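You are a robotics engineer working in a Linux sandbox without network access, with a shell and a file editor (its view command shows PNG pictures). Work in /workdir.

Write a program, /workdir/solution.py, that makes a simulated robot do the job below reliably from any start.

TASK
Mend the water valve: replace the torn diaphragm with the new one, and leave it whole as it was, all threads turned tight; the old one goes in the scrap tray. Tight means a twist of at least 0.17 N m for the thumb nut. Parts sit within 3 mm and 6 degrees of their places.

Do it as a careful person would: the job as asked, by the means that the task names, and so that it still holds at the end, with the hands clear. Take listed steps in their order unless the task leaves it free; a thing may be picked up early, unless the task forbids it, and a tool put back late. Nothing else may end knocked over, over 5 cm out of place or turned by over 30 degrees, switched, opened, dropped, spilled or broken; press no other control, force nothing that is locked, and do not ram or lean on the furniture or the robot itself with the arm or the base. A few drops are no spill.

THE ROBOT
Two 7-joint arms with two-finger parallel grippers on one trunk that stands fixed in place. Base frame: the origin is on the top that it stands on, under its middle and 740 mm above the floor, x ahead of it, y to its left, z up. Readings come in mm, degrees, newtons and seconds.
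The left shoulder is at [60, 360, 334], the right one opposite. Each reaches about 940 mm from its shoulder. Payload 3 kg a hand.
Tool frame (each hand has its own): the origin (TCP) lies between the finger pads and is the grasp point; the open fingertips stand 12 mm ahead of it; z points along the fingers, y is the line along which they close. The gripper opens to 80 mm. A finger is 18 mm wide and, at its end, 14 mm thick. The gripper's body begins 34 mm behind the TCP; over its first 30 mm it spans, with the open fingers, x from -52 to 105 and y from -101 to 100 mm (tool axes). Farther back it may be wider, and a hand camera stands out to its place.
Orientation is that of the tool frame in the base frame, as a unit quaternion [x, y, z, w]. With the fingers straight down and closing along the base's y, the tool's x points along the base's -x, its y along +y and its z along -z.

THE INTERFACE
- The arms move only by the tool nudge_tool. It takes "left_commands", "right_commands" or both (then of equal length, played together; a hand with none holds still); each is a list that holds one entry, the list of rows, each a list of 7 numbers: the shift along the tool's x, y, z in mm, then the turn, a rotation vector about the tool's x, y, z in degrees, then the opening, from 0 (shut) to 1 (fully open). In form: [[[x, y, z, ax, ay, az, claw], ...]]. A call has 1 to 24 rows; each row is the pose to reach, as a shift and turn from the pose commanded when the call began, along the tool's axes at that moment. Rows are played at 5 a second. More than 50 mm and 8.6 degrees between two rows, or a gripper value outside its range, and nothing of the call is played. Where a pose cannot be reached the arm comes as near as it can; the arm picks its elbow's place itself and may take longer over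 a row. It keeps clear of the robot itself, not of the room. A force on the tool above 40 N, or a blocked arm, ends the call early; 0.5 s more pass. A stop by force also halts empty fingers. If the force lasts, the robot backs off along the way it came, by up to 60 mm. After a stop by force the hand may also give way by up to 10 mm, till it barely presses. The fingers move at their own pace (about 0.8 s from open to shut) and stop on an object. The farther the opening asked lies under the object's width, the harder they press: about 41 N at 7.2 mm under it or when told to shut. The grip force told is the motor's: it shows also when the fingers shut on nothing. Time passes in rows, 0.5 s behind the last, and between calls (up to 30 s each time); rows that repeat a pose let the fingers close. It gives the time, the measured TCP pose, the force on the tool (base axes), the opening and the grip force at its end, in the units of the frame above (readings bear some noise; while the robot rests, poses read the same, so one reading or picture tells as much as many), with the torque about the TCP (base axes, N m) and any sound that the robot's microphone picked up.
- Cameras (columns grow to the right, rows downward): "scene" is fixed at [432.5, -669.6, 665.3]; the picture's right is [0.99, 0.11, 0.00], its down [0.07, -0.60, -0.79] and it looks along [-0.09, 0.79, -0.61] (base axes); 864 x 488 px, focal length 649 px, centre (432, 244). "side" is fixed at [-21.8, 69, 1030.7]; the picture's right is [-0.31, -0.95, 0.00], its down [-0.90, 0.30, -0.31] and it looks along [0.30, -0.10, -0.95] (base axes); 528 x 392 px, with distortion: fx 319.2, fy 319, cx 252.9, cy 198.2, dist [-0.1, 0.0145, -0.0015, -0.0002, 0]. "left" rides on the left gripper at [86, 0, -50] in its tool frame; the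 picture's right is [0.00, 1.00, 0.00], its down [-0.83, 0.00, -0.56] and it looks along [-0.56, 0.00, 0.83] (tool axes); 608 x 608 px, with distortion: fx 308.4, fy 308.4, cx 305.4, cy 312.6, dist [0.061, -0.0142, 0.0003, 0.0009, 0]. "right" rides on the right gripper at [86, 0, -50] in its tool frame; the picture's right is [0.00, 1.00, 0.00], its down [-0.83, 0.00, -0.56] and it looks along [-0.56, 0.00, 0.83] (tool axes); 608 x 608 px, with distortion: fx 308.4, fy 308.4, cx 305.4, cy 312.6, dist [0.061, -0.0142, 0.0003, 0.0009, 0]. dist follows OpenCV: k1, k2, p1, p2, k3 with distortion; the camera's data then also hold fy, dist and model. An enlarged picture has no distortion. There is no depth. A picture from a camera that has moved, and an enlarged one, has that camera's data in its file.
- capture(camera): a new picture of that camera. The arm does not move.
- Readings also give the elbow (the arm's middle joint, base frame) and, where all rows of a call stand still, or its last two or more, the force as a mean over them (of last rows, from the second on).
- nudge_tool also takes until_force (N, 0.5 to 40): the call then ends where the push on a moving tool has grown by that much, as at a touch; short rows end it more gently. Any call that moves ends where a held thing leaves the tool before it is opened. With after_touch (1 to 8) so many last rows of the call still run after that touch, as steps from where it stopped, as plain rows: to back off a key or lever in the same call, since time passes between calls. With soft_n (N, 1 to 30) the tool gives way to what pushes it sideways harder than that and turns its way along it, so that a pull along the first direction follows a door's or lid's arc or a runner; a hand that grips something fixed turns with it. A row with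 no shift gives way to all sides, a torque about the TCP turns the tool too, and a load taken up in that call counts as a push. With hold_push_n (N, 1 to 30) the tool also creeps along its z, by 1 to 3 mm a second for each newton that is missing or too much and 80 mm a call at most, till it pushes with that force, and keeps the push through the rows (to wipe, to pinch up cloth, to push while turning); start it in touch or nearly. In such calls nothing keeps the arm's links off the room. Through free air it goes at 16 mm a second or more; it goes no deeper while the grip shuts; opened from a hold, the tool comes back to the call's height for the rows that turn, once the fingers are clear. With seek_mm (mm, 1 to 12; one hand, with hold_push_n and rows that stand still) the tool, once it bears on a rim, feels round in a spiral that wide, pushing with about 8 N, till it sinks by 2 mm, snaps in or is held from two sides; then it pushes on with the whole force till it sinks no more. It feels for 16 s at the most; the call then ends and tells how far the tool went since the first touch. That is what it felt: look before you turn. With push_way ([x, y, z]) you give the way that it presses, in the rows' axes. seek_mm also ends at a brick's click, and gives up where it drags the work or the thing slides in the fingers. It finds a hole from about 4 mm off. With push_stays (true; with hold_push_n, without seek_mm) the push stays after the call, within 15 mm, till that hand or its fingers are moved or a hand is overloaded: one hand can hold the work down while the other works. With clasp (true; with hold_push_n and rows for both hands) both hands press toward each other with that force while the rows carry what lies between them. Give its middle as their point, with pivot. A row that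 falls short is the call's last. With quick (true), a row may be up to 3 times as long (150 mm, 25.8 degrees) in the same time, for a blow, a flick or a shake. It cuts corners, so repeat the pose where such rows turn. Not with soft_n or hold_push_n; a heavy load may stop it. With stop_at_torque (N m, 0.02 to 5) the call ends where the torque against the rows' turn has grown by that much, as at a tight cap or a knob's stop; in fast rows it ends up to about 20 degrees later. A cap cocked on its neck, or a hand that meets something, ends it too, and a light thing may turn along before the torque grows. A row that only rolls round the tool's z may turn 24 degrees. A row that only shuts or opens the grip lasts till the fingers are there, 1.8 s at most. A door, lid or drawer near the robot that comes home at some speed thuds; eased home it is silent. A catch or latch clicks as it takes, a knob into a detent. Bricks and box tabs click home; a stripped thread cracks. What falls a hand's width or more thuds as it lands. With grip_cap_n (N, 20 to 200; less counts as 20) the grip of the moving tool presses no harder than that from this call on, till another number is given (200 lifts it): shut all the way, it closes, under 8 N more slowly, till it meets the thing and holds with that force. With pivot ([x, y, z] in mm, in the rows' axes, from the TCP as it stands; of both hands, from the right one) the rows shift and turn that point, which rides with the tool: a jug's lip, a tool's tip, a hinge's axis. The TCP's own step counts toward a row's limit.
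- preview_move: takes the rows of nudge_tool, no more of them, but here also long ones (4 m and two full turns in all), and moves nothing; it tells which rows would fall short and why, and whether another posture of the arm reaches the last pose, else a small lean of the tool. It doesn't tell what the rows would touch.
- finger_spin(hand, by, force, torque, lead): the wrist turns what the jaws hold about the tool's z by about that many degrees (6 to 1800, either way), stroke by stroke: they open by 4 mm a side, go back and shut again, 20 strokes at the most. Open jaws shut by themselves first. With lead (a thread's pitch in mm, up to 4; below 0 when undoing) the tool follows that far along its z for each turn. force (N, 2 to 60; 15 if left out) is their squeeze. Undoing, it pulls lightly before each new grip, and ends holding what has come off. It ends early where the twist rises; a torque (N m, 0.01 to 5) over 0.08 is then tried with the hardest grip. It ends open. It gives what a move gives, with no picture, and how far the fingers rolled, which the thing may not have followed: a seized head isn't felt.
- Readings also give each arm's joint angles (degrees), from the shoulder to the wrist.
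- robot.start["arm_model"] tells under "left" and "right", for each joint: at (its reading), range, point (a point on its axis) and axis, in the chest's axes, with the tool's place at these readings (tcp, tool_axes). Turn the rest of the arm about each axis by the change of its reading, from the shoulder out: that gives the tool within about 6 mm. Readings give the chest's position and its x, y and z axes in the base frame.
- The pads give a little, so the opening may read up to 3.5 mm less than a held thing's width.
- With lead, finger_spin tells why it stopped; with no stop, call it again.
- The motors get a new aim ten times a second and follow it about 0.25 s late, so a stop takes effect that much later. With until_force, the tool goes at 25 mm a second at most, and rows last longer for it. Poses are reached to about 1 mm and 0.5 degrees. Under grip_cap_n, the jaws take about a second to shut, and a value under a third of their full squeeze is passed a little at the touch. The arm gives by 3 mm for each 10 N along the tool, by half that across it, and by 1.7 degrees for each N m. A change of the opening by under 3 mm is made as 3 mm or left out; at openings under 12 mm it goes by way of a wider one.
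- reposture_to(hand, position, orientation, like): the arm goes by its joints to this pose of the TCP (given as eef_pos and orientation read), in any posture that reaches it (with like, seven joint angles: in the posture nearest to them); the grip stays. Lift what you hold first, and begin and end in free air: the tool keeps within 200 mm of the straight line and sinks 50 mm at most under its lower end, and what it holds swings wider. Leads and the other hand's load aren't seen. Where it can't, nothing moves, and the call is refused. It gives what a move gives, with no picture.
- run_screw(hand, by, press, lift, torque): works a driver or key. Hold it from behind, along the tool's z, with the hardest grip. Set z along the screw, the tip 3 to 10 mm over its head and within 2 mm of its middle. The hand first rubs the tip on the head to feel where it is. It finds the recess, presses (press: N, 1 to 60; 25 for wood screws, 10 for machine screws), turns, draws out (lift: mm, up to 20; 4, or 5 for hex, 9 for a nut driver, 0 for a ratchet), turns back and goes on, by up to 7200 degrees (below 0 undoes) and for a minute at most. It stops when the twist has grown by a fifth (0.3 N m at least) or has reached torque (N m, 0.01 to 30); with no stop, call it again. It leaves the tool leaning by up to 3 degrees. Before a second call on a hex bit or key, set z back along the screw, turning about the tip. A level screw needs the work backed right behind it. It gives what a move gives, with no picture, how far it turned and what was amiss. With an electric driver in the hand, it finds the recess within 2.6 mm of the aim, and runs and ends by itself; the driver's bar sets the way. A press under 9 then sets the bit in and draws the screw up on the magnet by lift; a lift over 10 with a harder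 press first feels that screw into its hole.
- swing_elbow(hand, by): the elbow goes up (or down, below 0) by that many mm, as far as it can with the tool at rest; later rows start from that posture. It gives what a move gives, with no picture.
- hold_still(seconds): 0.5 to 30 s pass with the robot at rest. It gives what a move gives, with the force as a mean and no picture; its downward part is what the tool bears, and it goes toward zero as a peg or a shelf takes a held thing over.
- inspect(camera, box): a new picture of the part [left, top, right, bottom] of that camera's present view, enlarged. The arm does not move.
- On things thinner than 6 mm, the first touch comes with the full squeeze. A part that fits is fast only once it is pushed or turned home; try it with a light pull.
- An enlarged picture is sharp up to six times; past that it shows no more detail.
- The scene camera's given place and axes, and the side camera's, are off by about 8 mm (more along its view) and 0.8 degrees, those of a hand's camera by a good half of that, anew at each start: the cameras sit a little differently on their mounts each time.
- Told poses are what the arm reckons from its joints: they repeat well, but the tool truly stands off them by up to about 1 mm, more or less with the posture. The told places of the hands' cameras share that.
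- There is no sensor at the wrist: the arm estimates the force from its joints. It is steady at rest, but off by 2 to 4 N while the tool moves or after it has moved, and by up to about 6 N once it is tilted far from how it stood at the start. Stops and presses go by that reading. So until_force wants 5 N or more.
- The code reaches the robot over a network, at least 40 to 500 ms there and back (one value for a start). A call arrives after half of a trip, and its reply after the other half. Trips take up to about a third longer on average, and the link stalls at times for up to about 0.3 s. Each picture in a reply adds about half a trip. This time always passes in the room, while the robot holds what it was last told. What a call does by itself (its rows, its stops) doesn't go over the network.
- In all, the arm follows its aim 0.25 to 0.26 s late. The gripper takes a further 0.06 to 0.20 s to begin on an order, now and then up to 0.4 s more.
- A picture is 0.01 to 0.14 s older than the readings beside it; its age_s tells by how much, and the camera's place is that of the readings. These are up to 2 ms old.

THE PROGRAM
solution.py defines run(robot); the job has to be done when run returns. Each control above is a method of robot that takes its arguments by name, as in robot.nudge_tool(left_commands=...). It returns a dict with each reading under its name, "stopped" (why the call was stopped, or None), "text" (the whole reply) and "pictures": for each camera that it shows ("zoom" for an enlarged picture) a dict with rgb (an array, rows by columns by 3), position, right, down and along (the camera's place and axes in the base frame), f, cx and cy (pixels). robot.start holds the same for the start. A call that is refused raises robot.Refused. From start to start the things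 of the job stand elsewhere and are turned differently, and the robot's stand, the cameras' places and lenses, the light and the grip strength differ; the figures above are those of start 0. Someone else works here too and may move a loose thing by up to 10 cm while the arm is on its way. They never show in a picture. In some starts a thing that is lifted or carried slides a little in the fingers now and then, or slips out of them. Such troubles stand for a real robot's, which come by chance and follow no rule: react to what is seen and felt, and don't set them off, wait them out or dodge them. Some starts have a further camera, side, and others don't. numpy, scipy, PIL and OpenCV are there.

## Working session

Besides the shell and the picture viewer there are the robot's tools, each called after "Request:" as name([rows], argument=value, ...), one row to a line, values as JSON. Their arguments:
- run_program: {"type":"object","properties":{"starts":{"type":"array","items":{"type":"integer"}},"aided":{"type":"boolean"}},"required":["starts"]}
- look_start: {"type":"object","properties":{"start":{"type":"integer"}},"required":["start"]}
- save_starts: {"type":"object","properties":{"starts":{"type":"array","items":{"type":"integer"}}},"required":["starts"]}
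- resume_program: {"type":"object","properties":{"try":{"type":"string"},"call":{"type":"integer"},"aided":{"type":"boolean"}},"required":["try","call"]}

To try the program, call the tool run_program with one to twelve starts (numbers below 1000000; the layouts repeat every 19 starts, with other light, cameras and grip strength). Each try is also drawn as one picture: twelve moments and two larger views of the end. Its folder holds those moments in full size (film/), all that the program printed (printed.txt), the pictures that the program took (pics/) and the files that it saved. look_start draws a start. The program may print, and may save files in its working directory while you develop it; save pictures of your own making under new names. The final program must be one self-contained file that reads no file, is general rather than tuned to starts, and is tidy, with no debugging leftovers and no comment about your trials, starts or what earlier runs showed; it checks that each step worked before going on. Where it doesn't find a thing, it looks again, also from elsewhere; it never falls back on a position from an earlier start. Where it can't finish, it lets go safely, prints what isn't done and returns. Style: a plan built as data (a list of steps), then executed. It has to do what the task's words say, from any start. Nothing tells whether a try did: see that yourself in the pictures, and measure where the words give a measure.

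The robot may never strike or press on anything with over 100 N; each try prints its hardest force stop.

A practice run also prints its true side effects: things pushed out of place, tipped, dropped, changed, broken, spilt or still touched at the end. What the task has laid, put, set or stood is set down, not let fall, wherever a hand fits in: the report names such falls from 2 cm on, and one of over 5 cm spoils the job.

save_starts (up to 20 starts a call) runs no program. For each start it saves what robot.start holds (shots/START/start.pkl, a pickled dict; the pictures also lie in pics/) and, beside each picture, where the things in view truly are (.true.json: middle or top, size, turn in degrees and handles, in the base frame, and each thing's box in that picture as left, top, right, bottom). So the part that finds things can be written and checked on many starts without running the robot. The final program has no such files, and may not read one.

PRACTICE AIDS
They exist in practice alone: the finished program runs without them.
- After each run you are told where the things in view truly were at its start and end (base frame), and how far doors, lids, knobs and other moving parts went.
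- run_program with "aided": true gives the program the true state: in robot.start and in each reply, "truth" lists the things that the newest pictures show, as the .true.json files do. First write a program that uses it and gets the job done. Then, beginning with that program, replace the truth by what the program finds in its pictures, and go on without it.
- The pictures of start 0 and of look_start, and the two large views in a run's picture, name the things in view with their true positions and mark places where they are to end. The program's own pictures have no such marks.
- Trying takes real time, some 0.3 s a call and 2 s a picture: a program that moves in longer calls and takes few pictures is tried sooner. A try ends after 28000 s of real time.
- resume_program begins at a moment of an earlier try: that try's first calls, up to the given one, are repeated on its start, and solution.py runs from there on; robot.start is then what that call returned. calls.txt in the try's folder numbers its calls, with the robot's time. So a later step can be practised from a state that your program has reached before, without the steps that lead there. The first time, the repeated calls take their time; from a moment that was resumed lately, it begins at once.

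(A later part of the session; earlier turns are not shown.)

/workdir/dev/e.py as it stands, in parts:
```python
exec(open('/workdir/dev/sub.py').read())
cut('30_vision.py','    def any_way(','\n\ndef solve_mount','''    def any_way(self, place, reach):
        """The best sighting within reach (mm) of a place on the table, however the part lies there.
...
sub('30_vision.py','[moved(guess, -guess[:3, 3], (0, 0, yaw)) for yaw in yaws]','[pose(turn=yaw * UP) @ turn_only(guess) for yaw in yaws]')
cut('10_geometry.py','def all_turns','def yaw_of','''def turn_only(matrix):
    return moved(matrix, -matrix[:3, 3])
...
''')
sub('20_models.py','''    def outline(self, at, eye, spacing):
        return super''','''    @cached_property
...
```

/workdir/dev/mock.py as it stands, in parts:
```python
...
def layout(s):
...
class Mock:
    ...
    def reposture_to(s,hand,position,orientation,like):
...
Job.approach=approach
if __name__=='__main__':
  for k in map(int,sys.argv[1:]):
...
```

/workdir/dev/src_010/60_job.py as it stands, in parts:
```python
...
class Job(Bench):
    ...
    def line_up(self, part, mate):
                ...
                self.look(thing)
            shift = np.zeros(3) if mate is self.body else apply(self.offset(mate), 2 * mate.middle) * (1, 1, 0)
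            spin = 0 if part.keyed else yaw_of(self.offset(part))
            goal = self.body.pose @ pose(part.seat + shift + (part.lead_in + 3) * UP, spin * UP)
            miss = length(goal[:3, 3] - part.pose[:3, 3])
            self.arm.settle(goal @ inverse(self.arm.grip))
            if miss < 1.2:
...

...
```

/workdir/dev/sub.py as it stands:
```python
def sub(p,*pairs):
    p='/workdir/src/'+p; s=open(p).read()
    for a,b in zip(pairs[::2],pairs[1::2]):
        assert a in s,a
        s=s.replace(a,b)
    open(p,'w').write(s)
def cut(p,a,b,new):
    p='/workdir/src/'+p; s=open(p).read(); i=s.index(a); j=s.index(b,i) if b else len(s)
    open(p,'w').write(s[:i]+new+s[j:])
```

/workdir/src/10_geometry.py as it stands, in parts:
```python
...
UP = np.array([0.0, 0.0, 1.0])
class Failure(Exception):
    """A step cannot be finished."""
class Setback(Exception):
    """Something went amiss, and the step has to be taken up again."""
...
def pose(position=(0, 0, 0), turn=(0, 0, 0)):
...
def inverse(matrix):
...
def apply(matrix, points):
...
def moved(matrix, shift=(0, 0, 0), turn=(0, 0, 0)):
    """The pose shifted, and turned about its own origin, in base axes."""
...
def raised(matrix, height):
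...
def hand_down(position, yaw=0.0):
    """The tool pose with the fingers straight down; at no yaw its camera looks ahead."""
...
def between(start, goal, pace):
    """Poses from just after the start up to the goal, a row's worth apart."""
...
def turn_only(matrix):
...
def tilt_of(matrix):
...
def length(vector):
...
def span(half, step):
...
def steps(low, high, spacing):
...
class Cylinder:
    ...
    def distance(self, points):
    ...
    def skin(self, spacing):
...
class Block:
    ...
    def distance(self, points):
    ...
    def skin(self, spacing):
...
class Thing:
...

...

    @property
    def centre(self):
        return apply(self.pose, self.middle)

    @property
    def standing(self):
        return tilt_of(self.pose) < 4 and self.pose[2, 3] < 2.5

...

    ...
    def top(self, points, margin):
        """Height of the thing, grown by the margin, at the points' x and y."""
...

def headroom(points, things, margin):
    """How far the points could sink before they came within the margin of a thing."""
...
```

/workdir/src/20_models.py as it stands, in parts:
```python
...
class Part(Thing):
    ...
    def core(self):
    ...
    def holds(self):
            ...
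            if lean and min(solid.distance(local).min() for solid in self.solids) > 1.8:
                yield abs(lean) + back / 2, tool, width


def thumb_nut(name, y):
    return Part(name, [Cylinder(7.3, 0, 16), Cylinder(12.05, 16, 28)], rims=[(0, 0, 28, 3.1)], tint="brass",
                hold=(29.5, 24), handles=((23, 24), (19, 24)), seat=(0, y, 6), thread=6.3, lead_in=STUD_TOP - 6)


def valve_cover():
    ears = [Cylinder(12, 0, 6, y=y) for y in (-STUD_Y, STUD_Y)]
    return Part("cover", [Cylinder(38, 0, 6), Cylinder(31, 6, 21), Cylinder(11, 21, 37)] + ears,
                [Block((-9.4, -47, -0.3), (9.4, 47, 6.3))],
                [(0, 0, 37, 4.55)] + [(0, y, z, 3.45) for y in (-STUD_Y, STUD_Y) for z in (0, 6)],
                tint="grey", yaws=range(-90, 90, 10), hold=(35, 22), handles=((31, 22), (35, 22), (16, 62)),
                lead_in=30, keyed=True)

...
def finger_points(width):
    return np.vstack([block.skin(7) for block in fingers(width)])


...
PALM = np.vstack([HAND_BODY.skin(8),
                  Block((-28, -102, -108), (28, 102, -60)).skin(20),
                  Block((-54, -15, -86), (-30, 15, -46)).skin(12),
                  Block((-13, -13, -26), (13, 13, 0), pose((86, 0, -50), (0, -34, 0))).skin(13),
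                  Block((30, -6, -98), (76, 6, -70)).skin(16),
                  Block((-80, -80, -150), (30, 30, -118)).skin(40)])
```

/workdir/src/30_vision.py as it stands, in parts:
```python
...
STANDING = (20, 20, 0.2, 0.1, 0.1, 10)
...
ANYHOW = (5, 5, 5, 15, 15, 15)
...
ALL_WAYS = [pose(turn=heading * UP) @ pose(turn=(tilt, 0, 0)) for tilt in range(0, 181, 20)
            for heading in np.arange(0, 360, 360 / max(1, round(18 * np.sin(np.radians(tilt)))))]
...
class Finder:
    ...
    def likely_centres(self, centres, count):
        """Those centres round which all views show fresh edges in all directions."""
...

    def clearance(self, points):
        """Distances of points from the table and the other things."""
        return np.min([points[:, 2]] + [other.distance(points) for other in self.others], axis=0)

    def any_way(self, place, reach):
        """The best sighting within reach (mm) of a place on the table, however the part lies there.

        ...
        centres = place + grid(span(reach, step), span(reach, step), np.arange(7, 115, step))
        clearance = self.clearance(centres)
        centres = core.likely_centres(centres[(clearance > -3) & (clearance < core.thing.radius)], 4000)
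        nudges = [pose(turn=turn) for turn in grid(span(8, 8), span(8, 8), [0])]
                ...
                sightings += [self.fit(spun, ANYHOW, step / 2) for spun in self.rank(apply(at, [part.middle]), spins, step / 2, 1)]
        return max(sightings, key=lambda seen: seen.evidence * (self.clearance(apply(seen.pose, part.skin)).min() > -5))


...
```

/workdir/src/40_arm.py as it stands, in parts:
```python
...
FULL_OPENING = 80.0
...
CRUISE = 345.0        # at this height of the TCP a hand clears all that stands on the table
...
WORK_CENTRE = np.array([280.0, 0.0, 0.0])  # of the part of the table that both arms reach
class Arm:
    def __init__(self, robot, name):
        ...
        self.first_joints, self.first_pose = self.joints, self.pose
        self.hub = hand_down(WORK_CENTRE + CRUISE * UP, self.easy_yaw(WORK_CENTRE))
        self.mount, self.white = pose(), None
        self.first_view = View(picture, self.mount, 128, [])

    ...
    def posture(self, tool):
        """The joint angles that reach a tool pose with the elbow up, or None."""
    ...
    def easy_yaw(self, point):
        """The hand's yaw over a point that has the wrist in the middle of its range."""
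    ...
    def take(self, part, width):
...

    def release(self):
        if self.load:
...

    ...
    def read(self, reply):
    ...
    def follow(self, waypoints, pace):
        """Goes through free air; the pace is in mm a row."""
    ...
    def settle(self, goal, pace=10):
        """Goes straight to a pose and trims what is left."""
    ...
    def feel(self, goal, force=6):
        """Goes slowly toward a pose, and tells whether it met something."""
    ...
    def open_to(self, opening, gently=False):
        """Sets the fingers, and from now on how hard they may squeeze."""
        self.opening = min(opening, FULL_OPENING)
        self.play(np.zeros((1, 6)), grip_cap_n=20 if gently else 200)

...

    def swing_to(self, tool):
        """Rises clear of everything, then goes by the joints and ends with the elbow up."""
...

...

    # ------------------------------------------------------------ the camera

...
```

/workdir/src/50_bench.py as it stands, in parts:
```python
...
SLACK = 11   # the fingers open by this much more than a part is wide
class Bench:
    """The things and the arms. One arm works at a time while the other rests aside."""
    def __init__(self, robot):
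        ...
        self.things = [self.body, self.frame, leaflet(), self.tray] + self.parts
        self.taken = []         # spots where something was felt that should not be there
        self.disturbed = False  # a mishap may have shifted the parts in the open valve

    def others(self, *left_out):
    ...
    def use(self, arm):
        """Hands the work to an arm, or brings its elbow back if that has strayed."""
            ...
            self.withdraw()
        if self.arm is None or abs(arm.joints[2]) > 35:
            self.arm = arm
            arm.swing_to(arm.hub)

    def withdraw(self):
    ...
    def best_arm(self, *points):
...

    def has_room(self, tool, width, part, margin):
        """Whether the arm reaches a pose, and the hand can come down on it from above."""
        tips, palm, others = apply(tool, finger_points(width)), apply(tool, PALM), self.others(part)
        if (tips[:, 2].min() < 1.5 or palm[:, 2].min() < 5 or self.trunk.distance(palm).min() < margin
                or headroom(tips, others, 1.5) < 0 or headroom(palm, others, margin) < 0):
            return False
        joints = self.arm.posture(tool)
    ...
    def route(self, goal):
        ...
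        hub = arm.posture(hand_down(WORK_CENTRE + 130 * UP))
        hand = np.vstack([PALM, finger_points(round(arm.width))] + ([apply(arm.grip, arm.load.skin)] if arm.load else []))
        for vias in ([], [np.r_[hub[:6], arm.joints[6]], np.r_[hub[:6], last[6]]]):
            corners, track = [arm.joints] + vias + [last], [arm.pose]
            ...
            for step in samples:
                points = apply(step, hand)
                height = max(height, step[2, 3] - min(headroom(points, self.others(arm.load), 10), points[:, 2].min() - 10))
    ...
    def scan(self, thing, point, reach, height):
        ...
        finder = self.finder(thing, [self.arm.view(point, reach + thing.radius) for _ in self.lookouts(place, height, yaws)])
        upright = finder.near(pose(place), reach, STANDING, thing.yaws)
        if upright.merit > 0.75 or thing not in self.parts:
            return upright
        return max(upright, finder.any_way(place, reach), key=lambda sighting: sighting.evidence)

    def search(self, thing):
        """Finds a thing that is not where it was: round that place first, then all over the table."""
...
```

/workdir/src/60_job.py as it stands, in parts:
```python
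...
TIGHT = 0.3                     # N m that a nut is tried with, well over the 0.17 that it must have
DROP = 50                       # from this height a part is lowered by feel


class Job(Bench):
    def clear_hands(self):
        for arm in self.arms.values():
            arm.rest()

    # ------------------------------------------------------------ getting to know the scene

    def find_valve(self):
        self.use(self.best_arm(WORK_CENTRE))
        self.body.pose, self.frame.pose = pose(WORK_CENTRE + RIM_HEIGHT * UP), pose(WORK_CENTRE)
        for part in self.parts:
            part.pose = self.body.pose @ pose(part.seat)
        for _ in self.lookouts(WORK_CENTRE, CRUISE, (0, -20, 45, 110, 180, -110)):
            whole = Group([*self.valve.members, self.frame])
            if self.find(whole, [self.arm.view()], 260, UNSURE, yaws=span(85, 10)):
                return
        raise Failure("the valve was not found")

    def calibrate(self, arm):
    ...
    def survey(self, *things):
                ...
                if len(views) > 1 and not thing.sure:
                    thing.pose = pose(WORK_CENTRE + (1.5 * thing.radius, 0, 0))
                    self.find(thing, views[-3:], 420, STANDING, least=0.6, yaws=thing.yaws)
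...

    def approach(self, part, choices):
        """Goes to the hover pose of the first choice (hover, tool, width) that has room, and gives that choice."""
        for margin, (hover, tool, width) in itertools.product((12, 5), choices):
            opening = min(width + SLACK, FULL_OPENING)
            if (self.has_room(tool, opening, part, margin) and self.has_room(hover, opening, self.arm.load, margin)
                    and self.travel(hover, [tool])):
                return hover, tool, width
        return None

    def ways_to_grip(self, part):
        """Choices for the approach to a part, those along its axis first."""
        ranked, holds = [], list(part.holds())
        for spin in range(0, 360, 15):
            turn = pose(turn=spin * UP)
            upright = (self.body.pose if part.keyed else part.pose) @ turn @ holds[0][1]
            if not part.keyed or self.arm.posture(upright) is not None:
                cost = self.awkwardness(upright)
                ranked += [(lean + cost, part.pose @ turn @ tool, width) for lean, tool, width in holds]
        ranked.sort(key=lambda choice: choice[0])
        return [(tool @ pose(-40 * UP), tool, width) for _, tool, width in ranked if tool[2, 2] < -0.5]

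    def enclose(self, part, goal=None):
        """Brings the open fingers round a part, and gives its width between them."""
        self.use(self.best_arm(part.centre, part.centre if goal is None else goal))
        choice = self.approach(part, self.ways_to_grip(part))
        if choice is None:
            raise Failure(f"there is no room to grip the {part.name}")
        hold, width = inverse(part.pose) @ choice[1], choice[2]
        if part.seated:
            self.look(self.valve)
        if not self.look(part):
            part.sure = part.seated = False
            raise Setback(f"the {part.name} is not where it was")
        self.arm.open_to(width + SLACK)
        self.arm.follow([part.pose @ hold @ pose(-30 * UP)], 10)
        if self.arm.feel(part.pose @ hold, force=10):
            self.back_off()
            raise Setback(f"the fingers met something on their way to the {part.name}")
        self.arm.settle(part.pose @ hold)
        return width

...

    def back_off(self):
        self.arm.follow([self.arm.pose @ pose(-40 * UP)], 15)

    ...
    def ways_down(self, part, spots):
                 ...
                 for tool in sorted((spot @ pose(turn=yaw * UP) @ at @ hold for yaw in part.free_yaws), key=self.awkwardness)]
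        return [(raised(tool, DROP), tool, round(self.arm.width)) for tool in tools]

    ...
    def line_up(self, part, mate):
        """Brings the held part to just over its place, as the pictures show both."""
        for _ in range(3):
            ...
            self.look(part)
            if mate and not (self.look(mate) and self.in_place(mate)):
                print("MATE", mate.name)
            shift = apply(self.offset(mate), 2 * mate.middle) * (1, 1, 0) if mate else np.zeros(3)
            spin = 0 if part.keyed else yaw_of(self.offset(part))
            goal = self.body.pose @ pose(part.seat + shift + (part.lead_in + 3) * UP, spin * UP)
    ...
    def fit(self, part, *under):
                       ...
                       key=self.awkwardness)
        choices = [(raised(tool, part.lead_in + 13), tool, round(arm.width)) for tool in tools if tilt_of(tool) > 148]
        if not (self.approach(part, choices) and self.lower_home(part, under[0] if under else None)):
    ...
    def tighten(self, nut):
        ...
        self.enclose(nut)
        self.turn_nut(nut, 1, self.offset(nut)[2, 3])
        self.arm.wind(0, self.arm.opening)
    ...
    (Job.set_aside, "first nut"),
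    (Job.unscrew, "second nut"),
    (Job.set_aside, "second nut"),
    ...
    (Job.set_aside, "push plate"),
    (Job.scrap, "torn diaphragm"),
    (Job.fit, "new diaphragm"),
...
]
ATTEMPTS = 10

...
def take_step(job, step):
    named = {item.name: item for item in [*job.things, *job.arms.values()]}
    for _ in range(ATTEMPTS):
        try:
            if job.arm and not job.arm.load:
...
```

```bash
cd /workdir && dev/lg 014_start5 '^ #(54[6-9]|55[0-5]|57[0-7]|58[5-9]|59[0-8]|61[0-9]) ' 400 | sed -E 's/ q \[[^]]*\]//; s/ yaw.* w / w /; s/nudge l //; s/-?0\.0, //g; s/grip_cap_n//' | cut -c1-200
```

```text
 #546 t1048.2 n1 [0.4] {'': 200} -> [230.4, -4.7, 127.2] w 35.5 g 0.0 F [2.0, -1.5, -0.6] Tz 0.16
 #547 t1049.5 n2 [-0.7, -0.6, 10.1, 0.4, 0.4, 0.1, 0.4] -> [228.8, -4.2, 117.3] w 35.5 g 0.0 F [-0.7, -0.9, -0.8] Tz 0.21
 #548 t1053.0 n13 [0.8, -0.2, 30.2, 0.1, -0.3, 0.1, 0.4] {'until_force': 10} -> [230.9, -3.8, 86.6] w 35.5 g 0.1 F [-0.3, -1.0, 0.2] Tz 0.14
 #549 t1054.1 n1 [-0.9, -0.3, -0.5, 0.1, 0.1, -0.2, 0.4] -> [23-3.3, 87.6] w 35.5 g 0.0 F [0.4, -0.2, -0.1] Tz 0.08
 #550 t1055.2 n1 [0.2, 0.5, 0.1, 0.2, -0.2, 0.4] -> [229.6, -3.4, 86.8] w 35.5 g 0.1 F [0.6, -0.6, 1.3] Tz 0.03
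 #551 t1056.3 n1 [0.4, 0.1, -0.3, -0.5, -0.1, 0.3, 0.4] -> [229.7, -3.2, 86.9] w 35.5 g 0.1 F [-0.1, -1.3, 1.5] Tz -0.04
 #552 t1057.4 n1 [0.3, 0.3, -0.2, 0.2, -0.4, -0.2, 0.4] -> [231.1, -3.6, 87.8] w 35.5 g 0.1 F [0.7, -1.2, 0.7] Tz -0.11
 #553 t1058.5 n1 [0.4] {'': 20} -> [231.0, -3.5, 87.7] w 35.5 g 0.1 F [0.7, -1.2, 0.7] Tz -0.11
 #554 t1061.4 n10 [-198.4, 0.4] -> [230.9, -3.1, 86.8] w 35.5 g 0.0 F [-0.1, -0.8] Tz 0.03
 #555 t1063.1 n1 [0.2] {'': 20} -> [230.9, -3.1, 87.0] w 23.3 g 17.5 F [0.5, 0.1, -0.4] Tz 0.08
 #570 t1106.2 n1 [0.2] {'': 20} -> [230.7, -3.4, 84.1] w 23.3 g 17.5 F [0.8, -1.3, -0.8] Tz -0.05
 #571 t1110.0 n12 [0.3, 258.0, 0.2] -> [230.6, -3.9, 83.4] w 22.9 g 17.9 F [0.6, -0.4, 1.2] Tz -0.02
 #572 t1113.5 n12 [-256.0, 0.4] -> [230.9, -3.4, 83.4] w 34.8 g 0.0 F [-1.8, -1.2, -0.1] Tz -0.04
 #573 t1115.2 n1 [0.2] {'': 20} -> [230.7, -3.3, 83.4] w 23.3 g 17.8 F [-1.5, -1.4, -0.3] Tz -0.03
 #574 t1118.5 n12 [258.0, 0.2] -> [230.2, -3.0, 82.9] w 23.3 g 17.9 F [-2.8, -0.7, 0.0] Tz 0.09
 #575 t1120.0 n1 [0.4] {'': 200} -> [231.2, -3.4, 84.0] w 35.5 g 0.0 F [-0.6, -1.5, -0.2] Tz 0.07
 #576 t1122.3 n7 [-129.9, 0.4] -> [230.4, -3.7, 83.7] w 35.5 g 0.1 F [0.1, 0.1, -0.3] Tz -0.16
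 #577 t1129.0 finge l n1 [0] {'hand': 'left', 'by': 60, 'force': 40, 'torque': 0.3, 'lead': 1.0} -> [230.2, -3.5, 83.5] w 35.5 g 0.1 F [0.1, -1.4, -0.9] Tz 0.05 fingers rolled: 60.0 strokes: 1
 #585 t1137.8 n1 [0.4] {'': 200} -> [229.6, -4.5, 121.7] w 35.5 g 0.1 F [-0.2, -1.3, -1.2] Tz -0.02
 #586 t1139.1 n2 [0.2, -0.2, 10.1, -0.1, -0.1, 0.4] -> [23-3.7, 111.6] w 35.5 g 0.0 F [0.5, -2.2] Tz 0.16
 #587 t1142.4 n12 [-0.1, 0.6, 3-0.2, -0.1, 0.4] {'until_force': 10} -> [230.1, -4.2, 81.4] w 35.5 g 0.0 F [-0.6, 0.3, 0.5] Tz 0.17
 #588 t1143.5 n1 [-0.5, -0.2, -0.2, -0.1, 0.4] -> [230.2, -4.3, 81.7] w 35.5 g 0.0 F [-0.1, -1.8, 0.6] Tz 0.14
 #589 t1144.6 n1 [-0.1, -0.6, 0.1, 0.4, -0.1, 0.3, 0.4] -> [229.5, -2.7, 81.5] w 35.5 g 0.1 F [0.3, -1.7, 0.6] Tz 0.12
 #590 t1145.7 n1 [0.6, 1.0, -0.1, -0.2, -0.3, -0.3, 0.4] -> [230.3, -4.0, 81.5] w 35.5 g 0.0 F [0.5, -0.3, 1.5] Tz 0.11
 #591 t1146.8 n1 [-0.2, -0.3, -0.1, 0.2, 0.4, 0.3, 0.4] -> [23-4.2, 81.6] w 35.5 g 0.0 F [-1.1, -0.3, 1.0] Tz 0.13
 #592 t1147.9 n1 [0.4] {'': 20} -> [230.1, -4.1, 81.6] w 35.5 g 0.0 F [-1.1, -0.3, 1.1] Tz 0.12
 #593 t1150.8 n10 [-191.4, 0.4] -> [230.3, -3.9, 81.8] w 35.5 g 0.0 F [1.4, -0.4] Tz 0.05
 #594 t1152.7 n1 [0.2] {'': 20} -> [230.2, -3.6, 81.8] w 22.9 g 17.7 F [1.4, -0.5, -0.7] Tz 0.09
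 #595 t1156.7 n12 [258.0, 0.2] -> [23-3.6, 81.1] w 22.9 g 17.8 F [1.1, 0.9, -1.9] Tz -0.05
 #596 t1158.8 n1 [0.4] {'': 200} -> [230.2, -4.0, 81.2] w 34.8 g 0.0 F [0.1, -0.5] Tz 0.0
 #597 t1161.1 n7 [-126.2, 0.4] -> [230.8, -3.7, 81.5] w 34.8 g 0.1 F [-2.3, -0.8, -1.1] Tz 0.07
 #598 t1167.8 finge l n1 [0] {'hand': 'left', 'by': 60, 'force': 40, 'torque': 0.3, 'lead': 1.0} -> [229.8, -3.6, 81.4] w 36.6 g 0.1 F [0.5, -1.4, -0.7] Tz -0.03 fingers rolled: 60.0 strokes: 1
 #610 t1184.1 n1 [-0.7, 0.6, -0.4, -0.3, 0.4] -> [229.1, -4.2, 80.7] w 36.6 g 0.0 F [0.3, -0.3, -1.2] Tz 0.01
 #611 t1185.2 n1 [1.0, -0.6, -0.4, -0.1, 0.1, 0.4] -> [230.5, -3.7, 81.8] w 36.6 g 0.0 F [0.3, 0.1, -1.1] Tz -0.03
 #612 t1186.3 n1 [-0.5, -0.1, 0.7, -0.1, 0.1, 0.4] -> [230.1, -3.8, 81.3] w 36.6 g 0.0 F [-0.2, -0.4, -1.4] Tz 0.03
 #613 t1187.4 n1 [0.4] {'': 20} -> [229.9, -3.3, 80.7] w 36.6 g 0.1 F [-0.6, -0.2, -1.7] Tz 0.04
 #614 t1190.1 n9 [-187.3, 0.4] -> [230.4, -3.8, 81.4] w 36.6 g 0.1 F [-0.6, -0.5, 0.3] Tz 0.13
 #615 t1192.0 n1 [0.2] {'': 20} -> [230.1, -3.6, 81.3] w 23.3 g 18.2 F [-0.9, -0.5, 0.6] Tz 0.16
 #616 t1195.2 n12 [258.0, 0.2] -> [229.6, -3.2, 80.9] w 23.3 g 17.1 F [0.1, -1.3, -0.9] Tz 0.29
 #617 t1196.5 n1 [0.4] {'': 200} -> [229.4, -3.3, 80.8] w 35.1 g 0.1 F [0.3, -0.7, -0.6] Tz 0.13
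 #618 t1198.8 n7 [-123.5, 0.4] -> [23-3.4, 80.9] w 35.1 g 0.0 F [-1.0, -0.7, 0.0] Tz -0.06
 #619 t1210.9 finge l n1 [0] {'hand': 'left', 'by': 60, 'force': 40, 'torque': 0.3, 'lead': 1.0} -> [229.9, -3.4, 80.6] w 35.5 g 0.1 F [-2.5, -1.0, -1.6] Tz 0.05 the twist at the wrist rose to the tor
```

```bash
cd /workdir && python - <<'E'
import sys; sys.path.insert(0,'dev')
from sub import *
cut('10_geometry.py','def headroom',None,'''def clearance(points, things):
    """How far each of the points is from the table and from the things."""
    return np.min([points[..., 2]] + [thing.distance(points) for thing in things], axis=0)


def headroom(points, things, margin):
    """How far the points could sink before they came within the margin of a thing."""
    return min(((points[:, 2] - thing.top(points, margin)).min() for thing in things), default=np.inf)


def leeway(points, things, margin):
    """Below zero if any of the points lies within the margin of a thing."""
    near = [thing for thing in things if length(points - thing.centre).min() < thing.radius + margin]
    return min((thing.distance(points).min() - margin for thing in near), default=np.inf)
''')
sub('30_vision.py','''    def clearance(self, points):
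        """Distances of points from the table and the other things."""
        return np.min([points[:, 2]] + [other.distance(points) for other in self.others], axis=0)

''','','''        clearance = self.clearance(centres)
        centres = core.likely_centres(centres[(clearance > -3) & (clearance < core.thing.radius)], 4000)''','''        gaps = clearance(centres, self.others)
        centres = core.likely_centres(centres[(gaps > -4) & (gaps < core.thing.radius)], 4000)''',
'''        return max(sightings, key=lambda seen: seen.evidence * (self.clearance(apply(seen.pose, part.skin)).min() > -5))''',
'''        return max(sightings, key=lambda seen: seen.evidence * (leeway(apply(seen.pose, part.skin), self.others, -5) > 0))''')
sub('30_vision.py','''(leeway(apply(seen.pose, part.skin), self.others, -5) > 0)''','''(clearance(apply(seen.pose, part.skin), self.others).min() > -5)''')
sub('20_models.py','''                yield abs(lean) + back / 2, tool, width

''','''                yield abs(lean) + back / 2, tool, width

    def pinches(self):
        """Rows of cost, tool pose and width for taking the part as it lies, whichever way it meets the pads."""
        points = apply(self.pose, self.skin)
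        for solid, yaw, lean, back in itertools.product(self.solids, range(0, 360, 15), span(50, 10), (0, 4, 7)):
            middle = apply(self.pose, (solid.x, solid.y, (solid.low + solid.high) / 2))
            tool = hand_down(middle, yaw) @ pose(turn=(0, lean, 0)) @ pose(-back * UP)
            x, y, z = apply(inverse(tool), points).T
            passed, pressed = y[(np.abs(x) < 11) & (z < 14)], y[(np.abs(x) < 8) & (np.abs(z) < 9)]
            if len(pressed) and z.min() > -30 and np.ptp(passed) < min(np.ptp(pressed) + 2, 72):
                width = round(np.ptp(passed))
                yield abs(lean) / 2 + 2 * back + width, tool @ pose((0, passed.min() + width / 2, 0)), width

''','Block((-28, -102, -108), (28, 102, -60)).skin(20)','Block((-28, -102, -108), (28, 102, -60)).skin(14)','block.skin(7) for block in fingers','block.skin(5) for block in fingers')
cut('40_arm.py','    def swing_to','    # ------------------------------------------------------------ the camera','''    def swing_to(self, *stops):
        """Rises clear of everything, then goes by the joints from stop to stop, with the elbow up."""
        if self.pose[2, 3] < CRUISE - 5:
            self.follow([raised(self.pose, CRUISE - self.pose[2, 3])], 40)
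        for tool in stops:
            self.read(self.robot.reposture_to(hand=self.name, position=tool[:3, 3].tolist(),
                                              orientation=Rotation.from_matrix(tool[:3, :3]).as_quat().tolist(),
                                              like=self.posture(tool).tolist()))

    def rest(self):
        self.swing_to(self.ahead, self.aside)

''')
sub('40_arm.py','''        self.hub = hand_down(WORK_CENTRE + CRUISE * UP, self.easy_yaw(WORK_CENTRE))
''','''        outward = np.sign(self.shoulder[1])
        self.hub, self.ahead, self.aside = (
            hand_down(place * (1, 1, 0) + CRUISE * UP, self.easy_yaw(place))
            for place in (WORK_CENTRE, self.shoulder + (390, 50 * outward, 0), self.shoulder + (60, 370 * outward, 0)))
''')
sub('50_bench.py','''        if self.arm is None or abs(arm.joints[2]) > 35:
            self.arm = arm
            arm.swing_to(arm.hub)
''','''        if self.arm is None:
            self.arm = arm
            arm.swing_to(arm.ahead, arm.hub)
        elif abs(arm.joints[2]) > 35:
            arm.swing_to(arm.hub)
''','''    def has_room(self, tool, width, part, margin):
        """Whether the arm reaches a pose, and the hand can come down on it from above."""
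        tips, palm, others = apply(tool, finger_points(width)), apply(tool, PALM), self.others(part)
        if (tips[:, 2].min() < 1.5 or palm[:, 2].min() < 5 or self.trunk.distance(palm).min() < margin
                or headroom(tips, others, 1.5) < 0 or headroom(palm, others, margin) < 0):
''','''    def has_room(self, tool, opening, part, margin, room=headroom):
        """Whether the arm reaches a pose, with such room between the hand and all things but the part."""
        tips, palm, others = apply(tool, finger_points(opening)), apply(tool, PALM), self.others(part)
        if (tips[:, 2].min() < 1.5 or palm[:, 2].min() < 5 or room(tips, others, 1.5) < 0
                or room(palm, others, margin) < 0 or self.trunk.distance(palm).min() < margin):
''','''        self.taken = []         # spots where something was felt that should not be there
''','''        self.taken = []         # spots where something was felt that should not be there
        self.tried = []         # tool poses of the grips that have come to nothing since the last good one
''','''        upright = finder.near(pose(place), reach, STANDING, thing.yaws)
        if upright.merit > 0.75 or thing not in self.parts:
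            return upright
        return max(upright, finder.any_way(place, reach), key=lambda sighting: sighting.evidence)
''','''        upright = finder.near(pose(place), reach, STANDING, thing.yaws)
        if upright.merit > 0.75 or thing not in self.parts:
            return upright
        seated = finder.near(raised(self.body.pose @ pose(thing.seat), thing.thread), 8, ANYHOW, rise=5)
        return max(upright, seated, finder.any_way(place, reach), key=lambda sighting: sighting.evidence)
''')
cut('60_job.py','    def approach(','    def back_off','''    def approach(self, part, choices):
        """Goes to the hover pose of the first choice that has room, and gives that choice."""
        for margin, choice in itertools.product((12, 4), choices):
            if (all(self.has_room(step, choice.opening, part, margin, leeway) for step in choice.way_back())
                    and self.has_room(choice.hover, choice.opening, self.arm.load, margin)
                    and self.travel(choice.hover, [choice.tool])):
                return choice
        return None

    def holds(self, part):
        """Rows of cost, tool pose and width for the proper holds on a part; those along its axis cost least."""
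        holds = list(itertools.islice(part.holds(), 1 if part.seated else None))
        for spin in range(0, 360, 15):
            turn = pose(turn=spin * UP)
            upright = (self.body.pose if part.keyed else part.pose) @ turn @ holds[0][1]
            if not part.keyed or self.arm.posture(upright) is not None:
                cost = self.awkwardness(upright)
                yield from ((lean + cost, part.pose @ turn @ tool, width) for lean, tool, width in holds)

    def choices(self, grips, slack):
        """The grips from above, the cheapest first, and those last that are like one that came to nothing."""
        def cost(grip):
            return grip[0] + 25 * sum(length((tried - grip[1])[:3, :3].ravel()) < 0.9 for tried in self.tried)
        return [Choice(tool @ pose(-HOVER * UP), tool, width, slack)
                for _, tool, width in sorted(grips, key=cost) if tool[2, 2] < -0.5]

    def enclose(self, part, goal=None):
        """Brings the open fingers round a part, and gives its width between them."""
        self.use(self.best_arm(part.centre, part.centre if goal is None else goal))
        choice = (self.approach(part, self.choices(self.holds(part), SLACK))
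                  or not part.seated and self.approach(part, self.choices(part.pinches(), SLACK // 2)))
        if not choice:
            raise Failure(f"there is no room to grip the {part.name}")
        self.tried.append(choice.tool)
        target = apply(inverse(part.pose), choice.tool[:3, 3])
        if part.seated:
            self.look(self.valve)
        if not self.look(part):
            part.sure = part.seated = False
            raise Setback(f"the {part.name} is not where it was")
        tool = pose(apply(part.pose, target)) @ turn_only(choice.tool)
        self.arm.open_to(choice.opening)
        self.arm.follow([tool @ pose((10 - HOVER) * UP)], 10)
        if self.arm.feel(tool, force=10):
            self.back_off()
            raise Setback(f"the fingers met something on their way to the {part.name}")
        self.arm.settle(tool)
        return choice.width

    def grip(self, part, width):
        opening = self.arm.opening
        self.arm.open_to(0)
        if not width / 3 < self.arm.width < width + 2:
            self.arm.open_to(opening)
            self.back_off()
            raise Setback(f"the fingers missed the {part.name}")
        self.arm.take(part, width)
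        part.seated = False

    def way_out(self, part):
        """The steepest direction in which the hand can take a gripped part from among the other things."""
        others = self.others(part)
        points = apply(self.arm.pose, self.arm.bulk)
        gaps = clearance(points, others)
        points = points[(gaps > 1) & (gaps < HOVER)]
        return max((turn[:3, 2] for turn in ALL_WAYS if turn[2, 2] > 0),
                   key=lambda way: min(0, clearance(points + steps(0, HOVER, 4)[:, None, None] * way, others).min()))

    def pick(self, part, goal=None):
        if self.arm.load not in (None, part):
            self.set_aside(self.arm.load)
        self.locate(part)
        if part.thread:
            self.unscrew(part)
        if self.arm.load is None:
            seated = part.seated
            self.grip(part, self.enclose(part, goal))
            low = self.arm.pose
            if self.arm.feel(moved(low, (part.lead_in + 4) * UP if seated else HOVER * self.way_out(part)), force=15):
                self.arm.feel(low)
                self.let_go()
                self.check(part)
                raise Setback(f"the {part.name} was caught")
        self.tried.clear()

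''')
sub('60_job.py','''DROP = 50                       # from this height a part is lowered by feel

''','''DROP = 50                       # from this height a part is lowered by feel
HOVER = 40                      # from this far the fingers go for a part


@dataclass
class Choice:
    """A pose for the tool, the pose from which it goes straight there, and the width between the pads."""
    hover: np.ndarray
    tool: np.ndarray
    width: float
    slack: float = SLACK

    @property
    def opening(self):
        return min(round(self.width) + self.slack, FULL_OPENING)

    def way_back(self):
        yield self.tool
        yield from between(self.tool, self.hover, 8)

''','self.arm.pose @ pose(-40 * UP)','self.arm.pose @ pose(-HOVER * UP)',
'[(raised(tool, DROP), tool, round(self.arm.width)) for','[Choice(raised(tool, DROP), tool, self.arm.width) for','choice[1]','choice.tool',
'[(raised(tool, part.lead_in + 13), tool, round(arm.width)) for','[Choice(raised(tool, part.lead_in + 13), tool, arm.width) for',
'''            if mate and not (self.look(mate) and self.in_place(mate)):
                print("MATE", mate.name)
            shift = apply(self.offset(mate), 2 * mate.middle) * (1, 1, 0) if mate else np.zeros(3)
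''','''            shift = np.zeros(3)
            if mate and mate.soft:
                self.look(mate)
                shift[:2] = apply(self.offset(mate), 2 * mate.middle)[:2]
''','ATTEMPTS = 10','ATTEMPTS = 15','''    for _ in range(ATTEMPTS):
''','''    job.tried.clear()
    for _ in range(ATTEMPTS):
''')
sub('50_bench.py','''        hand = np.vstack([PALM, finger_points(round(arm.width))] + ([apply(arm.grip, arm.load.skin)] if arm.load else []))
''','','points = apply(step, hand)','points = apply(step, arm.bulk)')
sub('40_arm.py','''    def release(self):''','''    @property
    def bulk(self):
        """Points all over the hand and its load, in the tool frame."""
        load = [apply(self.grip, self.load.skin)] if self.load else []
        return np.vstack([PALM, finger_points(round(self.width))] + load)

    def release(self):''')
E
grep -n "mate" src/60_job.py; dev/lg 014_start2 'see#(4[0-4]|39).*(new dia|push|cover)|STEP 1[345]' 140
```

```text
286:    def line_up(self, part, mate):
292:            if mate and mate.soft:
293:                self.look(mate)
294:                shift[:2] = apply(self.offset(mate), 2 * mate.middle)[:2]
302:    def lower_home(self, part, mate):
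306:            self.line_up(part, mate)
 see#390 new diaphragm: [351.7 203.92 0.37] [ 0.05 0.01 -89.49] moved [-0.21 -0.14 0.37] sup 0.97 view 1.00 merit 0.97 (0.2s)
 see#393 new diaphragm: [351.41 203.74 0.26] [ 0.06 0.01 -89.49] moved [-0.29 -0.18 0.26] sup 0.97 view 1.00 merit 0.97 (0.2s)
 see#406 new diaphragm: [281.3 51.48 59.38] [ -0.75 -0.79 -87.96] moved [0.82 0.24 0.11] sup 0.78 view 0.76 merit 0.78 (0.2s)
 see#412 new diaphragm: [279.47 51.64 49.59] [ -1.3 -0.65 -87.9 ] moved [-0.18 0.03 0.41] sup 0.85 view 0.76 merit 0.85 (0.2s)
 see#418 new diaphragm: [279.21 50.95 42.06] [ -0.71 -0.76 -87.96] moved [-0.22 -0.04 -0.35] sup 0.90 view 0.90 merit 0.90 (0.2s)
== STEP 13 fit push plate call 418 t 758.4 wall 1146
 see#422 new diaphragm: [279.5 50.6 42.05] [ -0.75 -0.75 -87.92] moved [ 0.09 -0.08 -0.02] sup 0.84 view 0.99 merit 0.84 (0.2s)
 see#425 push plate: [387.54 84.56 -0.11] [0.04 0.01 0.11] moved [ 0.61 -0.01 -0.11] sup 0.82 view 1.00 merit 0.82 (0.2s)
 see#438 push plate: [279.97 51.26 71.65] [-1. 0.27 0.35] moved [-0.23 0.16 0.24] sup 0.84 view 0.71 merit 0.84 (0.2s)
 see#439 new diaphragm: [279.33 50.78 42.13] [ -0.74 -0.8 -87.91] moved [ 0.04 0. -0.2 ] sup 0.92 view 0.39 merit 0.91 (0.2s)
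 see#445 push plate: [279.3 51.81 62.18] [-0.48 -0.02 0.34] moved [-0.17 0.27 -0.27] sup 0.86 view 0.72 merit 0.86 (0.2s)
 see#446 new diaphragm: [280.25 50.62 43. ] [ -0.73 -1.29 -87.85] moved [ 0.78 -0.17 1.04] sup 0.64 view 0.52 merit 0.64 (0.2s)
== STEP 14 fit cover call 462 t 802.1 wall 1211
== STEP 15 fit first nut call 495 t 837.9 wall 1270
```

```bash
cd /workdir && python - <<'E'
import sys; sys.path.insert(0,'dev')
from sub import *
sub('60_job.py','''            shift = np.zeros(3)
            if mate and mate.soft:
                self.look(mate)
                shift[:2] = apply(self.offset(mate), 2 * mate.middle)[:2]
''','''            shift = apply(self.offset(mate), 2 * mate.middle) * (1, 1, 0) if mate else np.zeros(3)
''','''"""Brings the held part to just over its place, as the pictures show both."""''','''"""Brings the held part to just over its place, or over the top of the mate that it goes onto."""''',
'self.turn_nut(nut, 1, self.offset(nut)[2, 3])','self.turn_nut(nut, 1, 1.25 * self.offset(nut)[2, 3])','pose(WORK_CENTRE + (1.5 * thing.radius, 0, 0))','pose(WORK_CENTRE)')
E
sed -i 's/c\[1\]/c.tool/g' dev/mock.py
cat > dev/t3.py <<'E'
exec(open('/workdir/dev/mock.py').read().replace("__name__=='__main__'","0"))
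Bench.travel=lambda j,goal,beyond=(): j.route(goal) is not None
rng=np.random.default_rng(int(sys.argv[2])); name=sys.argv[1]; import collections; C=collections.Counter()
for it in range(int(sys.argv[3])):
    k=rng.integers(19); L=layout(k); M=Mock(k); OUT=[]; j=Job(M); N={t.name:t for t in j.things}
    for n,p in L.items(): N[n].pose,N[n].sure=p,True
    j.frame.pose,j.frame.sure=pose(j.body.pose[:3,3]*(1,1,0)),True
    gone={'first nut':[],'cover':['first nut','second nut'],'push plate':['first nut','second nut','cover'],'torn diaphragm':['first nut','second nut','cover','push plate']}[name]
    for p in j.parts[:5]:
        if p.name not in gone: p.pose,p.sure=j.body.pose@pose(p.seat),True
    part=N[name]; part.seated=False; O=j.others(part)
    while 1:
        tilt=rng.choice([90,90,90,180,0]) if 'nut' in name else rng.uniform(0,180)
        R=pose(turn=rng.uniform(0,360)*UP)@pose(turn=(tilt,0,0))@pose(turn=rng.uniform(0,360)*UP); near=j.tray if rng.random()<.2 and 'nut' in name else j.body
        c=near.centre*(1,1,0)+(rng.uniform(-78,78),rng.uniform(-100,100),0)
        P=pose(c)@R@pose(-part.middle); P=raised(P,-apply(P,part.skin)[:,2].min())
        hs=[h for h in np.arange(0,13,1.5) if clearance(apply(raised(P,h),part.skin),O).min()>-.3]
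        if hs and min(o.distance(apply(raised(P,hs[0]+6),part.skin)).min() for o in O)<4: break
    part.pose=raised(P,hs[0]); j.use(j.best_arm(part.centre)); t=time.time()
    c=j.approach(part,j.choices(j.holds(part),SLACK)); kind='hold'
    if not c: c=j.approach(part,j.choices(part.pinches(),SLACK//2)); kind='pinch' if c else 'NONE'
    C[kind]+=1; w=''
    if c:
        j.arm.pose=c.tool; j.arm.width=c.width; j.arm.take(part,c.width); w=j.way_out(part)
    print(k,near.name[:5],np.round(apply(inverse(near.pose),part.centre)),'axis',np.round(part.pose[:3,2],1),kind,c and f'w{c.width} lean {180-tilt_of(c.tool):.0f} tcp {np.round(apply(inverse(part.pose),c.tool[:3,3]))}',w,f'{time.time()-t:.0f}s',flush=True)
print(C)
E
(timeout 550 python dev/t3.py "first nut" 0 30 > /tmp/a.txt 2>&1 &  timeout 550 python dev/t3.py "first nut" 1 30 > /tmp/b.txt 2>&1; wait); cat /tmp/a.txt /tmp/b.txt | sed -E 's/  +/ /g; s/\. / /g; s/\.\]/]/g'
```

```text
16 valve [ 78 96 -35] axis [-0.8 0.6 0 ] pinch w30 lean 0 tcp [-2 -4 14] [0 0 1] 1s
7 valve [ 68 -28 -32] axis [0 0 1] hold w24 lean 7 tcp [ 0 1 31] [0 0 1] 1s
9 valve [ 67 -12 -27] axis [0.7 0.7 0 ] pinch w34 lean 10 tcp [ 1 8 18] [0 0 1] 4s
9 valve [-60 46 -27] axis [-1 0.1 0 ] hold w24 lean 20 tcp [-7 -2 26] [0 0 1] 1s
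18 valve [ -3 -54 -27] axis [-0.2 -1 0 ] pinch w25 lean 40 tcp [-4 4 26] [-0.8 -0.33 0.5 ] 3s
2 valve [ 73 12 -34] axis [ 0.4 -0.9 0 ] NONE None 2s
14 valve [-76 -27 -34] axis [-0.9 -0.4 0 ] pinch w29 lean 0 tcp [ 3 -3 21] [0 0 1] 3s
2 valve [ 33 -67 -25] axis [ 0 -0 -1] pinch w24 lean 10 tcp [-0 0 8] [0 0 1] 5s
16 valve [ 72 -86 -32] axis [ 0 -0 -1] hold w24 lean 19 tcp [-2 -2 11] [0 0 1] 1s
9 valve [-64 16 -20] axis [ 0 0 -1] hold w24 lean 26 tcp [-3 1 12] [0 0 1] 4s
5 valve [ 74 1 -27] axis [-0.8 -0.6 0 ] NONE None 5s
18 scrap [-82 -44 12] axis [ 0.9 -0.3 0 ] pinch w27 lean 0 tcp [-3 -4 10] [0 0 1] 1s
3 scrap [ 13 -40 16] axis [-0.8 0.6 0 ] pinch w30 lean 0 tcp [-2 -4 14] [-0.3 -0.17 0.94] 1s
13 scrap [-28 31 14] axis [-0 -0 -1] pinch w24 lean 0 tcp [0 0 8] [0 0 1] 1s
7 valve [-25 -52 -25] axis [0 0 1] hold w24 lean 21 tcp [-2 -1 26] [ 0 -0.34 0.94] 2s
2 valve [-67 -96 -32] axis [0 0 1] hold w24 lean 0 tcp [ 0 0 30] [0 0 1] 1s
15 valve [-64 -15 -20] axis [0 0 1] hold w24 lean 7 tcp [-0 -0 27] [0 0 1] 1s
18 valve [ 4 -55 -27] axis [-0.6 -0.8 0 ] hold w24 lean 41 tcp [-4 -4 28] [ 0 -0.87 0.5 ] 1s
14 valve [ 12 6 -25] axis [0 0 1] NONE None 9s
7 valve [-11 69 -25] axis [ 0 0 -1] pinch w24 lean 30 tcp [-0 0 8] [0 0.34 0.94] 6s
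11 valve [-76 -3 -35] axis [-0.7 -0.7 0 ] NONE None 2s
1 valve [ 12 -71 -27] axis [-0 1 0] pinch w26 lean 30 tcp [ 5 3 19] [ 0 -0.64 0.77] 3s
14 valve [-27 43 -27] axis [0.4 0.9 0 ] NONE None 3s
0 valve [-48 56 -27] axis [ 0.9 -0.3 0 ] pinch w27 lean 30 tcp [ 4 -5 19] [0 0 1] 3s
0 valve [ 35 -71 -25] axis [0 0 1] hold w24 lean 0 tcp [ 0 0 30] [0 0 1] 1s
2 valve [-44 -29 -26] axis [ 0.1 -1 0 ] pinch w34 lean 10 tcp [ 8 -2 19] [0 0 1] 5s
8 valve [-77 44 -35] axis [0.9 0.4 0 ] pinch w23 lean 10 tcp [-2 4 7] [0 0 1] 1s
18 valve [ 16 58 -27] axis [-0.9 -0.3 0 ] pinch w32 lean 50 tcp [ 2 -4 16] [0.61 0.61 0.5 ] 6s
4 valve [ -4 64 -27] axis [0.9 0.4 0 ] pinch w30 lean 40 tcp [ 1 -6 14] [0 0.64 0.77] 4s
3 scrap [ 80 -35 12] axis [-0.8 -0.6 0 ] hold w24 lean 9 tcp [-6 6 22] [0 0 1] 1s
Counter({'pinch': 15, 'hold': 10, 'NONE': 5})
8 valve [ -7 -73 -25] axis [0 0 1] hold w24 lean 14 tcp [-2 0 31] [ 0 -0.34 0.94] 3s
7 valve [-34 -57 -25] axis [0 0 1] hold w24 lean 7 tcp [ 0 1 31] [0 0 1] 2s
13 scrap [ 23 -34 14] axis [0 0 1] hold w24 lean 0 tcp [ 0 0 30] [0 0 1] 1s
15 valve [ 35 31 -25] axis [ 0 -0 -1] NONE None 6s
3 valve [-67 -48 -32] axis [0 0 1] hold w24 lean 0 tcp [ 0 0 30] [0 0 1] 2s
3 valve [-34 -37 -27] axis [0.7 0.7 0 ] NONE None 4s
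8 valve [ 0 -85 -27] axis [-0.6 0.8 0 ] pinch w30 lean 30 tcp [ 1 7 14] [ 0 -0.34 0.94] 3s
1 valve [ 69 -60 -27] axis [-0.1 1 0 ] hold w24 lean 22 tcp [ 8 0 24] [0 0 1] 1s
0 valve [-33 50 -25] axis [ 0 -0 -1] NONE None 5s
9 valve [ 48 26 -23] axis [1 0.1 0 ] pinch w27 lean 20 tcp [-5 5 24] [0 0 1] 4s
8 scrap [ 79 -35 14] axis [ 0 -0 -1] pinch w24 lean 10 tcp [ 0 -0 8] [0 0 1] 2s
13 valve [-75 65 -35] axis [0.2 1 0 ] pinch w32 lean 0 tcp [-2 4 14] [0 0 1] 2s
7 valve [-25 -74 -25] axis [ 0 -0 -1] pinch w23 lean 10 tcp [ 0 -0 8] [0 0 1] 4s
1 valve [ 9 -0 -25] axis [0 0 1] NONE None 8s
6 scrap [ 54 -73 12] axis [-0.8 0.6 0 ] pinch w27 lean 0 tcp [-2 -3 22] [0 0 1] 1s
17 valve [-69 28 -28] axis [-0.1 -1 0 ] pinch w30 lean 10 tcp [-0 7 14] [0 0 1] 4s
1 valve [ 12 61 -27] axis [ 0.4 -0.9 0 ] pinch w33 lean 40 tcp [ 4 4 14] [ 0.64 -0 0.77] 4s
3 valve [-72 67 -26] axis [0.7 0.7 0 ] hold w24 lean 16 tcp [-7 -4 19] [0 0 1] 2s
10 valve [ 26 -68 -27] axis [-0.9 -0.5 0 ] pinch w32 lean 0 tcp [-6 4 14] [0 0 1] 4s
6 valve [ -4 60 -25] axis [ 0 -0 -1] NONE None 5s
10 scrap [11 39 17] axis [-0.4 -0.9 0 ] pinch w31 lean 0 tcp [-1 4 15] [0 0 1] 2s
10 valve [-63 -25 -27] axis [-0.6 -0.8 0 ] hold w24 lean 17 tcp [-6 6 25] [0 0 1] 2s
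15 valve [-75 -42 -32] axis [-0 -0 -1] hold w24 lean 12 tcp [ 2 -0 11] [0 0 1] 1s
8 valve [-71 65 -32] axis [-0 -0 -1] pinch w24 lean 0 tcp [-0 -0 8] [0 0 1] 2s
14 valve [ -3 57 -27] axis [-0.4 -0.9 0 ] pinch w34 lean 50 tcp [ 4 8 10] [-0.8 0.33 0.5 ] 4s
7 scrap [-21 -34 17] axis [-1 -0.1 0 ] pinch w24 lean 0 tcp [3 3 8] [0 0 1] 2s
17 valve [-40 -41 -25] axis [0 0 1] hold w24 lean 49 tcp [-2 -3 22] [0 0 1] 4s
0 valve [-11 77 -25] axis [0 0 1] hold w24 lean 28 tcp [ 0 0 23] [0 0 1] 3s
6 scrap [16 56 20] axis [0 0 1] hold w24 lean 0 tcp [-0 0 30] [ 0 -0.34 0.94] 1s
14 valve [-25 -78 -24] axis [-0.9 -0.5 0 ] hold w24 lean 20 tcp [-7 2 26] [0 0 1] 1s
Counter({'pinch': 13, 'hold': 12, 'NONE': 5})
```

```bash
cd /workdir && python - <<'E'
import sys; sys.path.insert(0,'dev')
from sub import *
sub('20_models.py','span(50, 10), (0, 4, 7))','span(50, 10), (0, 4, 7, 10))','''            passed, pressed = y[(np.abs(x) < 11) & (z < 14)], y[(np.abs(x) < 8) & (np.abs(z) < 9)]
''','''            passed, pressed = (y[(np.abs(x) < 10) & stretch] for stretch in (z < 13, np.abs(z) < 9))
''','2 * back + width','back ** 2 / 4 + width')
E
(timeout 570 python dev/t3.py "first nut" 0 30 > /tmp/a.txt 2>&1 &  timeout 570 python dev/t3.py "first nut" 1 30 > /tmp/b.txt 2>&1; wait); cat /tmp/a.txt /tmp/b.txt | sed -E 's/  +/ /g; s/\. / /g; s/\.\]/]/g' | grep -E 'NONE|Counter|Error'
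```

```text
5 valve [ 74 1 -27] axis [-0.8 -0.6 0 ] NONE None 5s
14 valve [ 12 6 -25] axis [0 0 1] NONE None 11s
11 valve [-76 -3 -35] axis [-0.7 -0.7 0 ] NONE None 3s
Counter({'pinch': 17, 'hold': 10, 'NONE': 3})
15 valve [ 35 31 -25] axis [ 0 -0 -1] NONE None 7s
3 valve [-34 -37 -27] axis [0.7 0.7 0 ] NONE None 5s
1 valve [ 9 -0 -25] axis [0 0 1] NONE None 10s
6 valve [ -4 60 -25] axis [ 0 -0 -1] NONE None 6s
Counter({'pinch': 14, 'hold': 12, 'NONE': 4})
```

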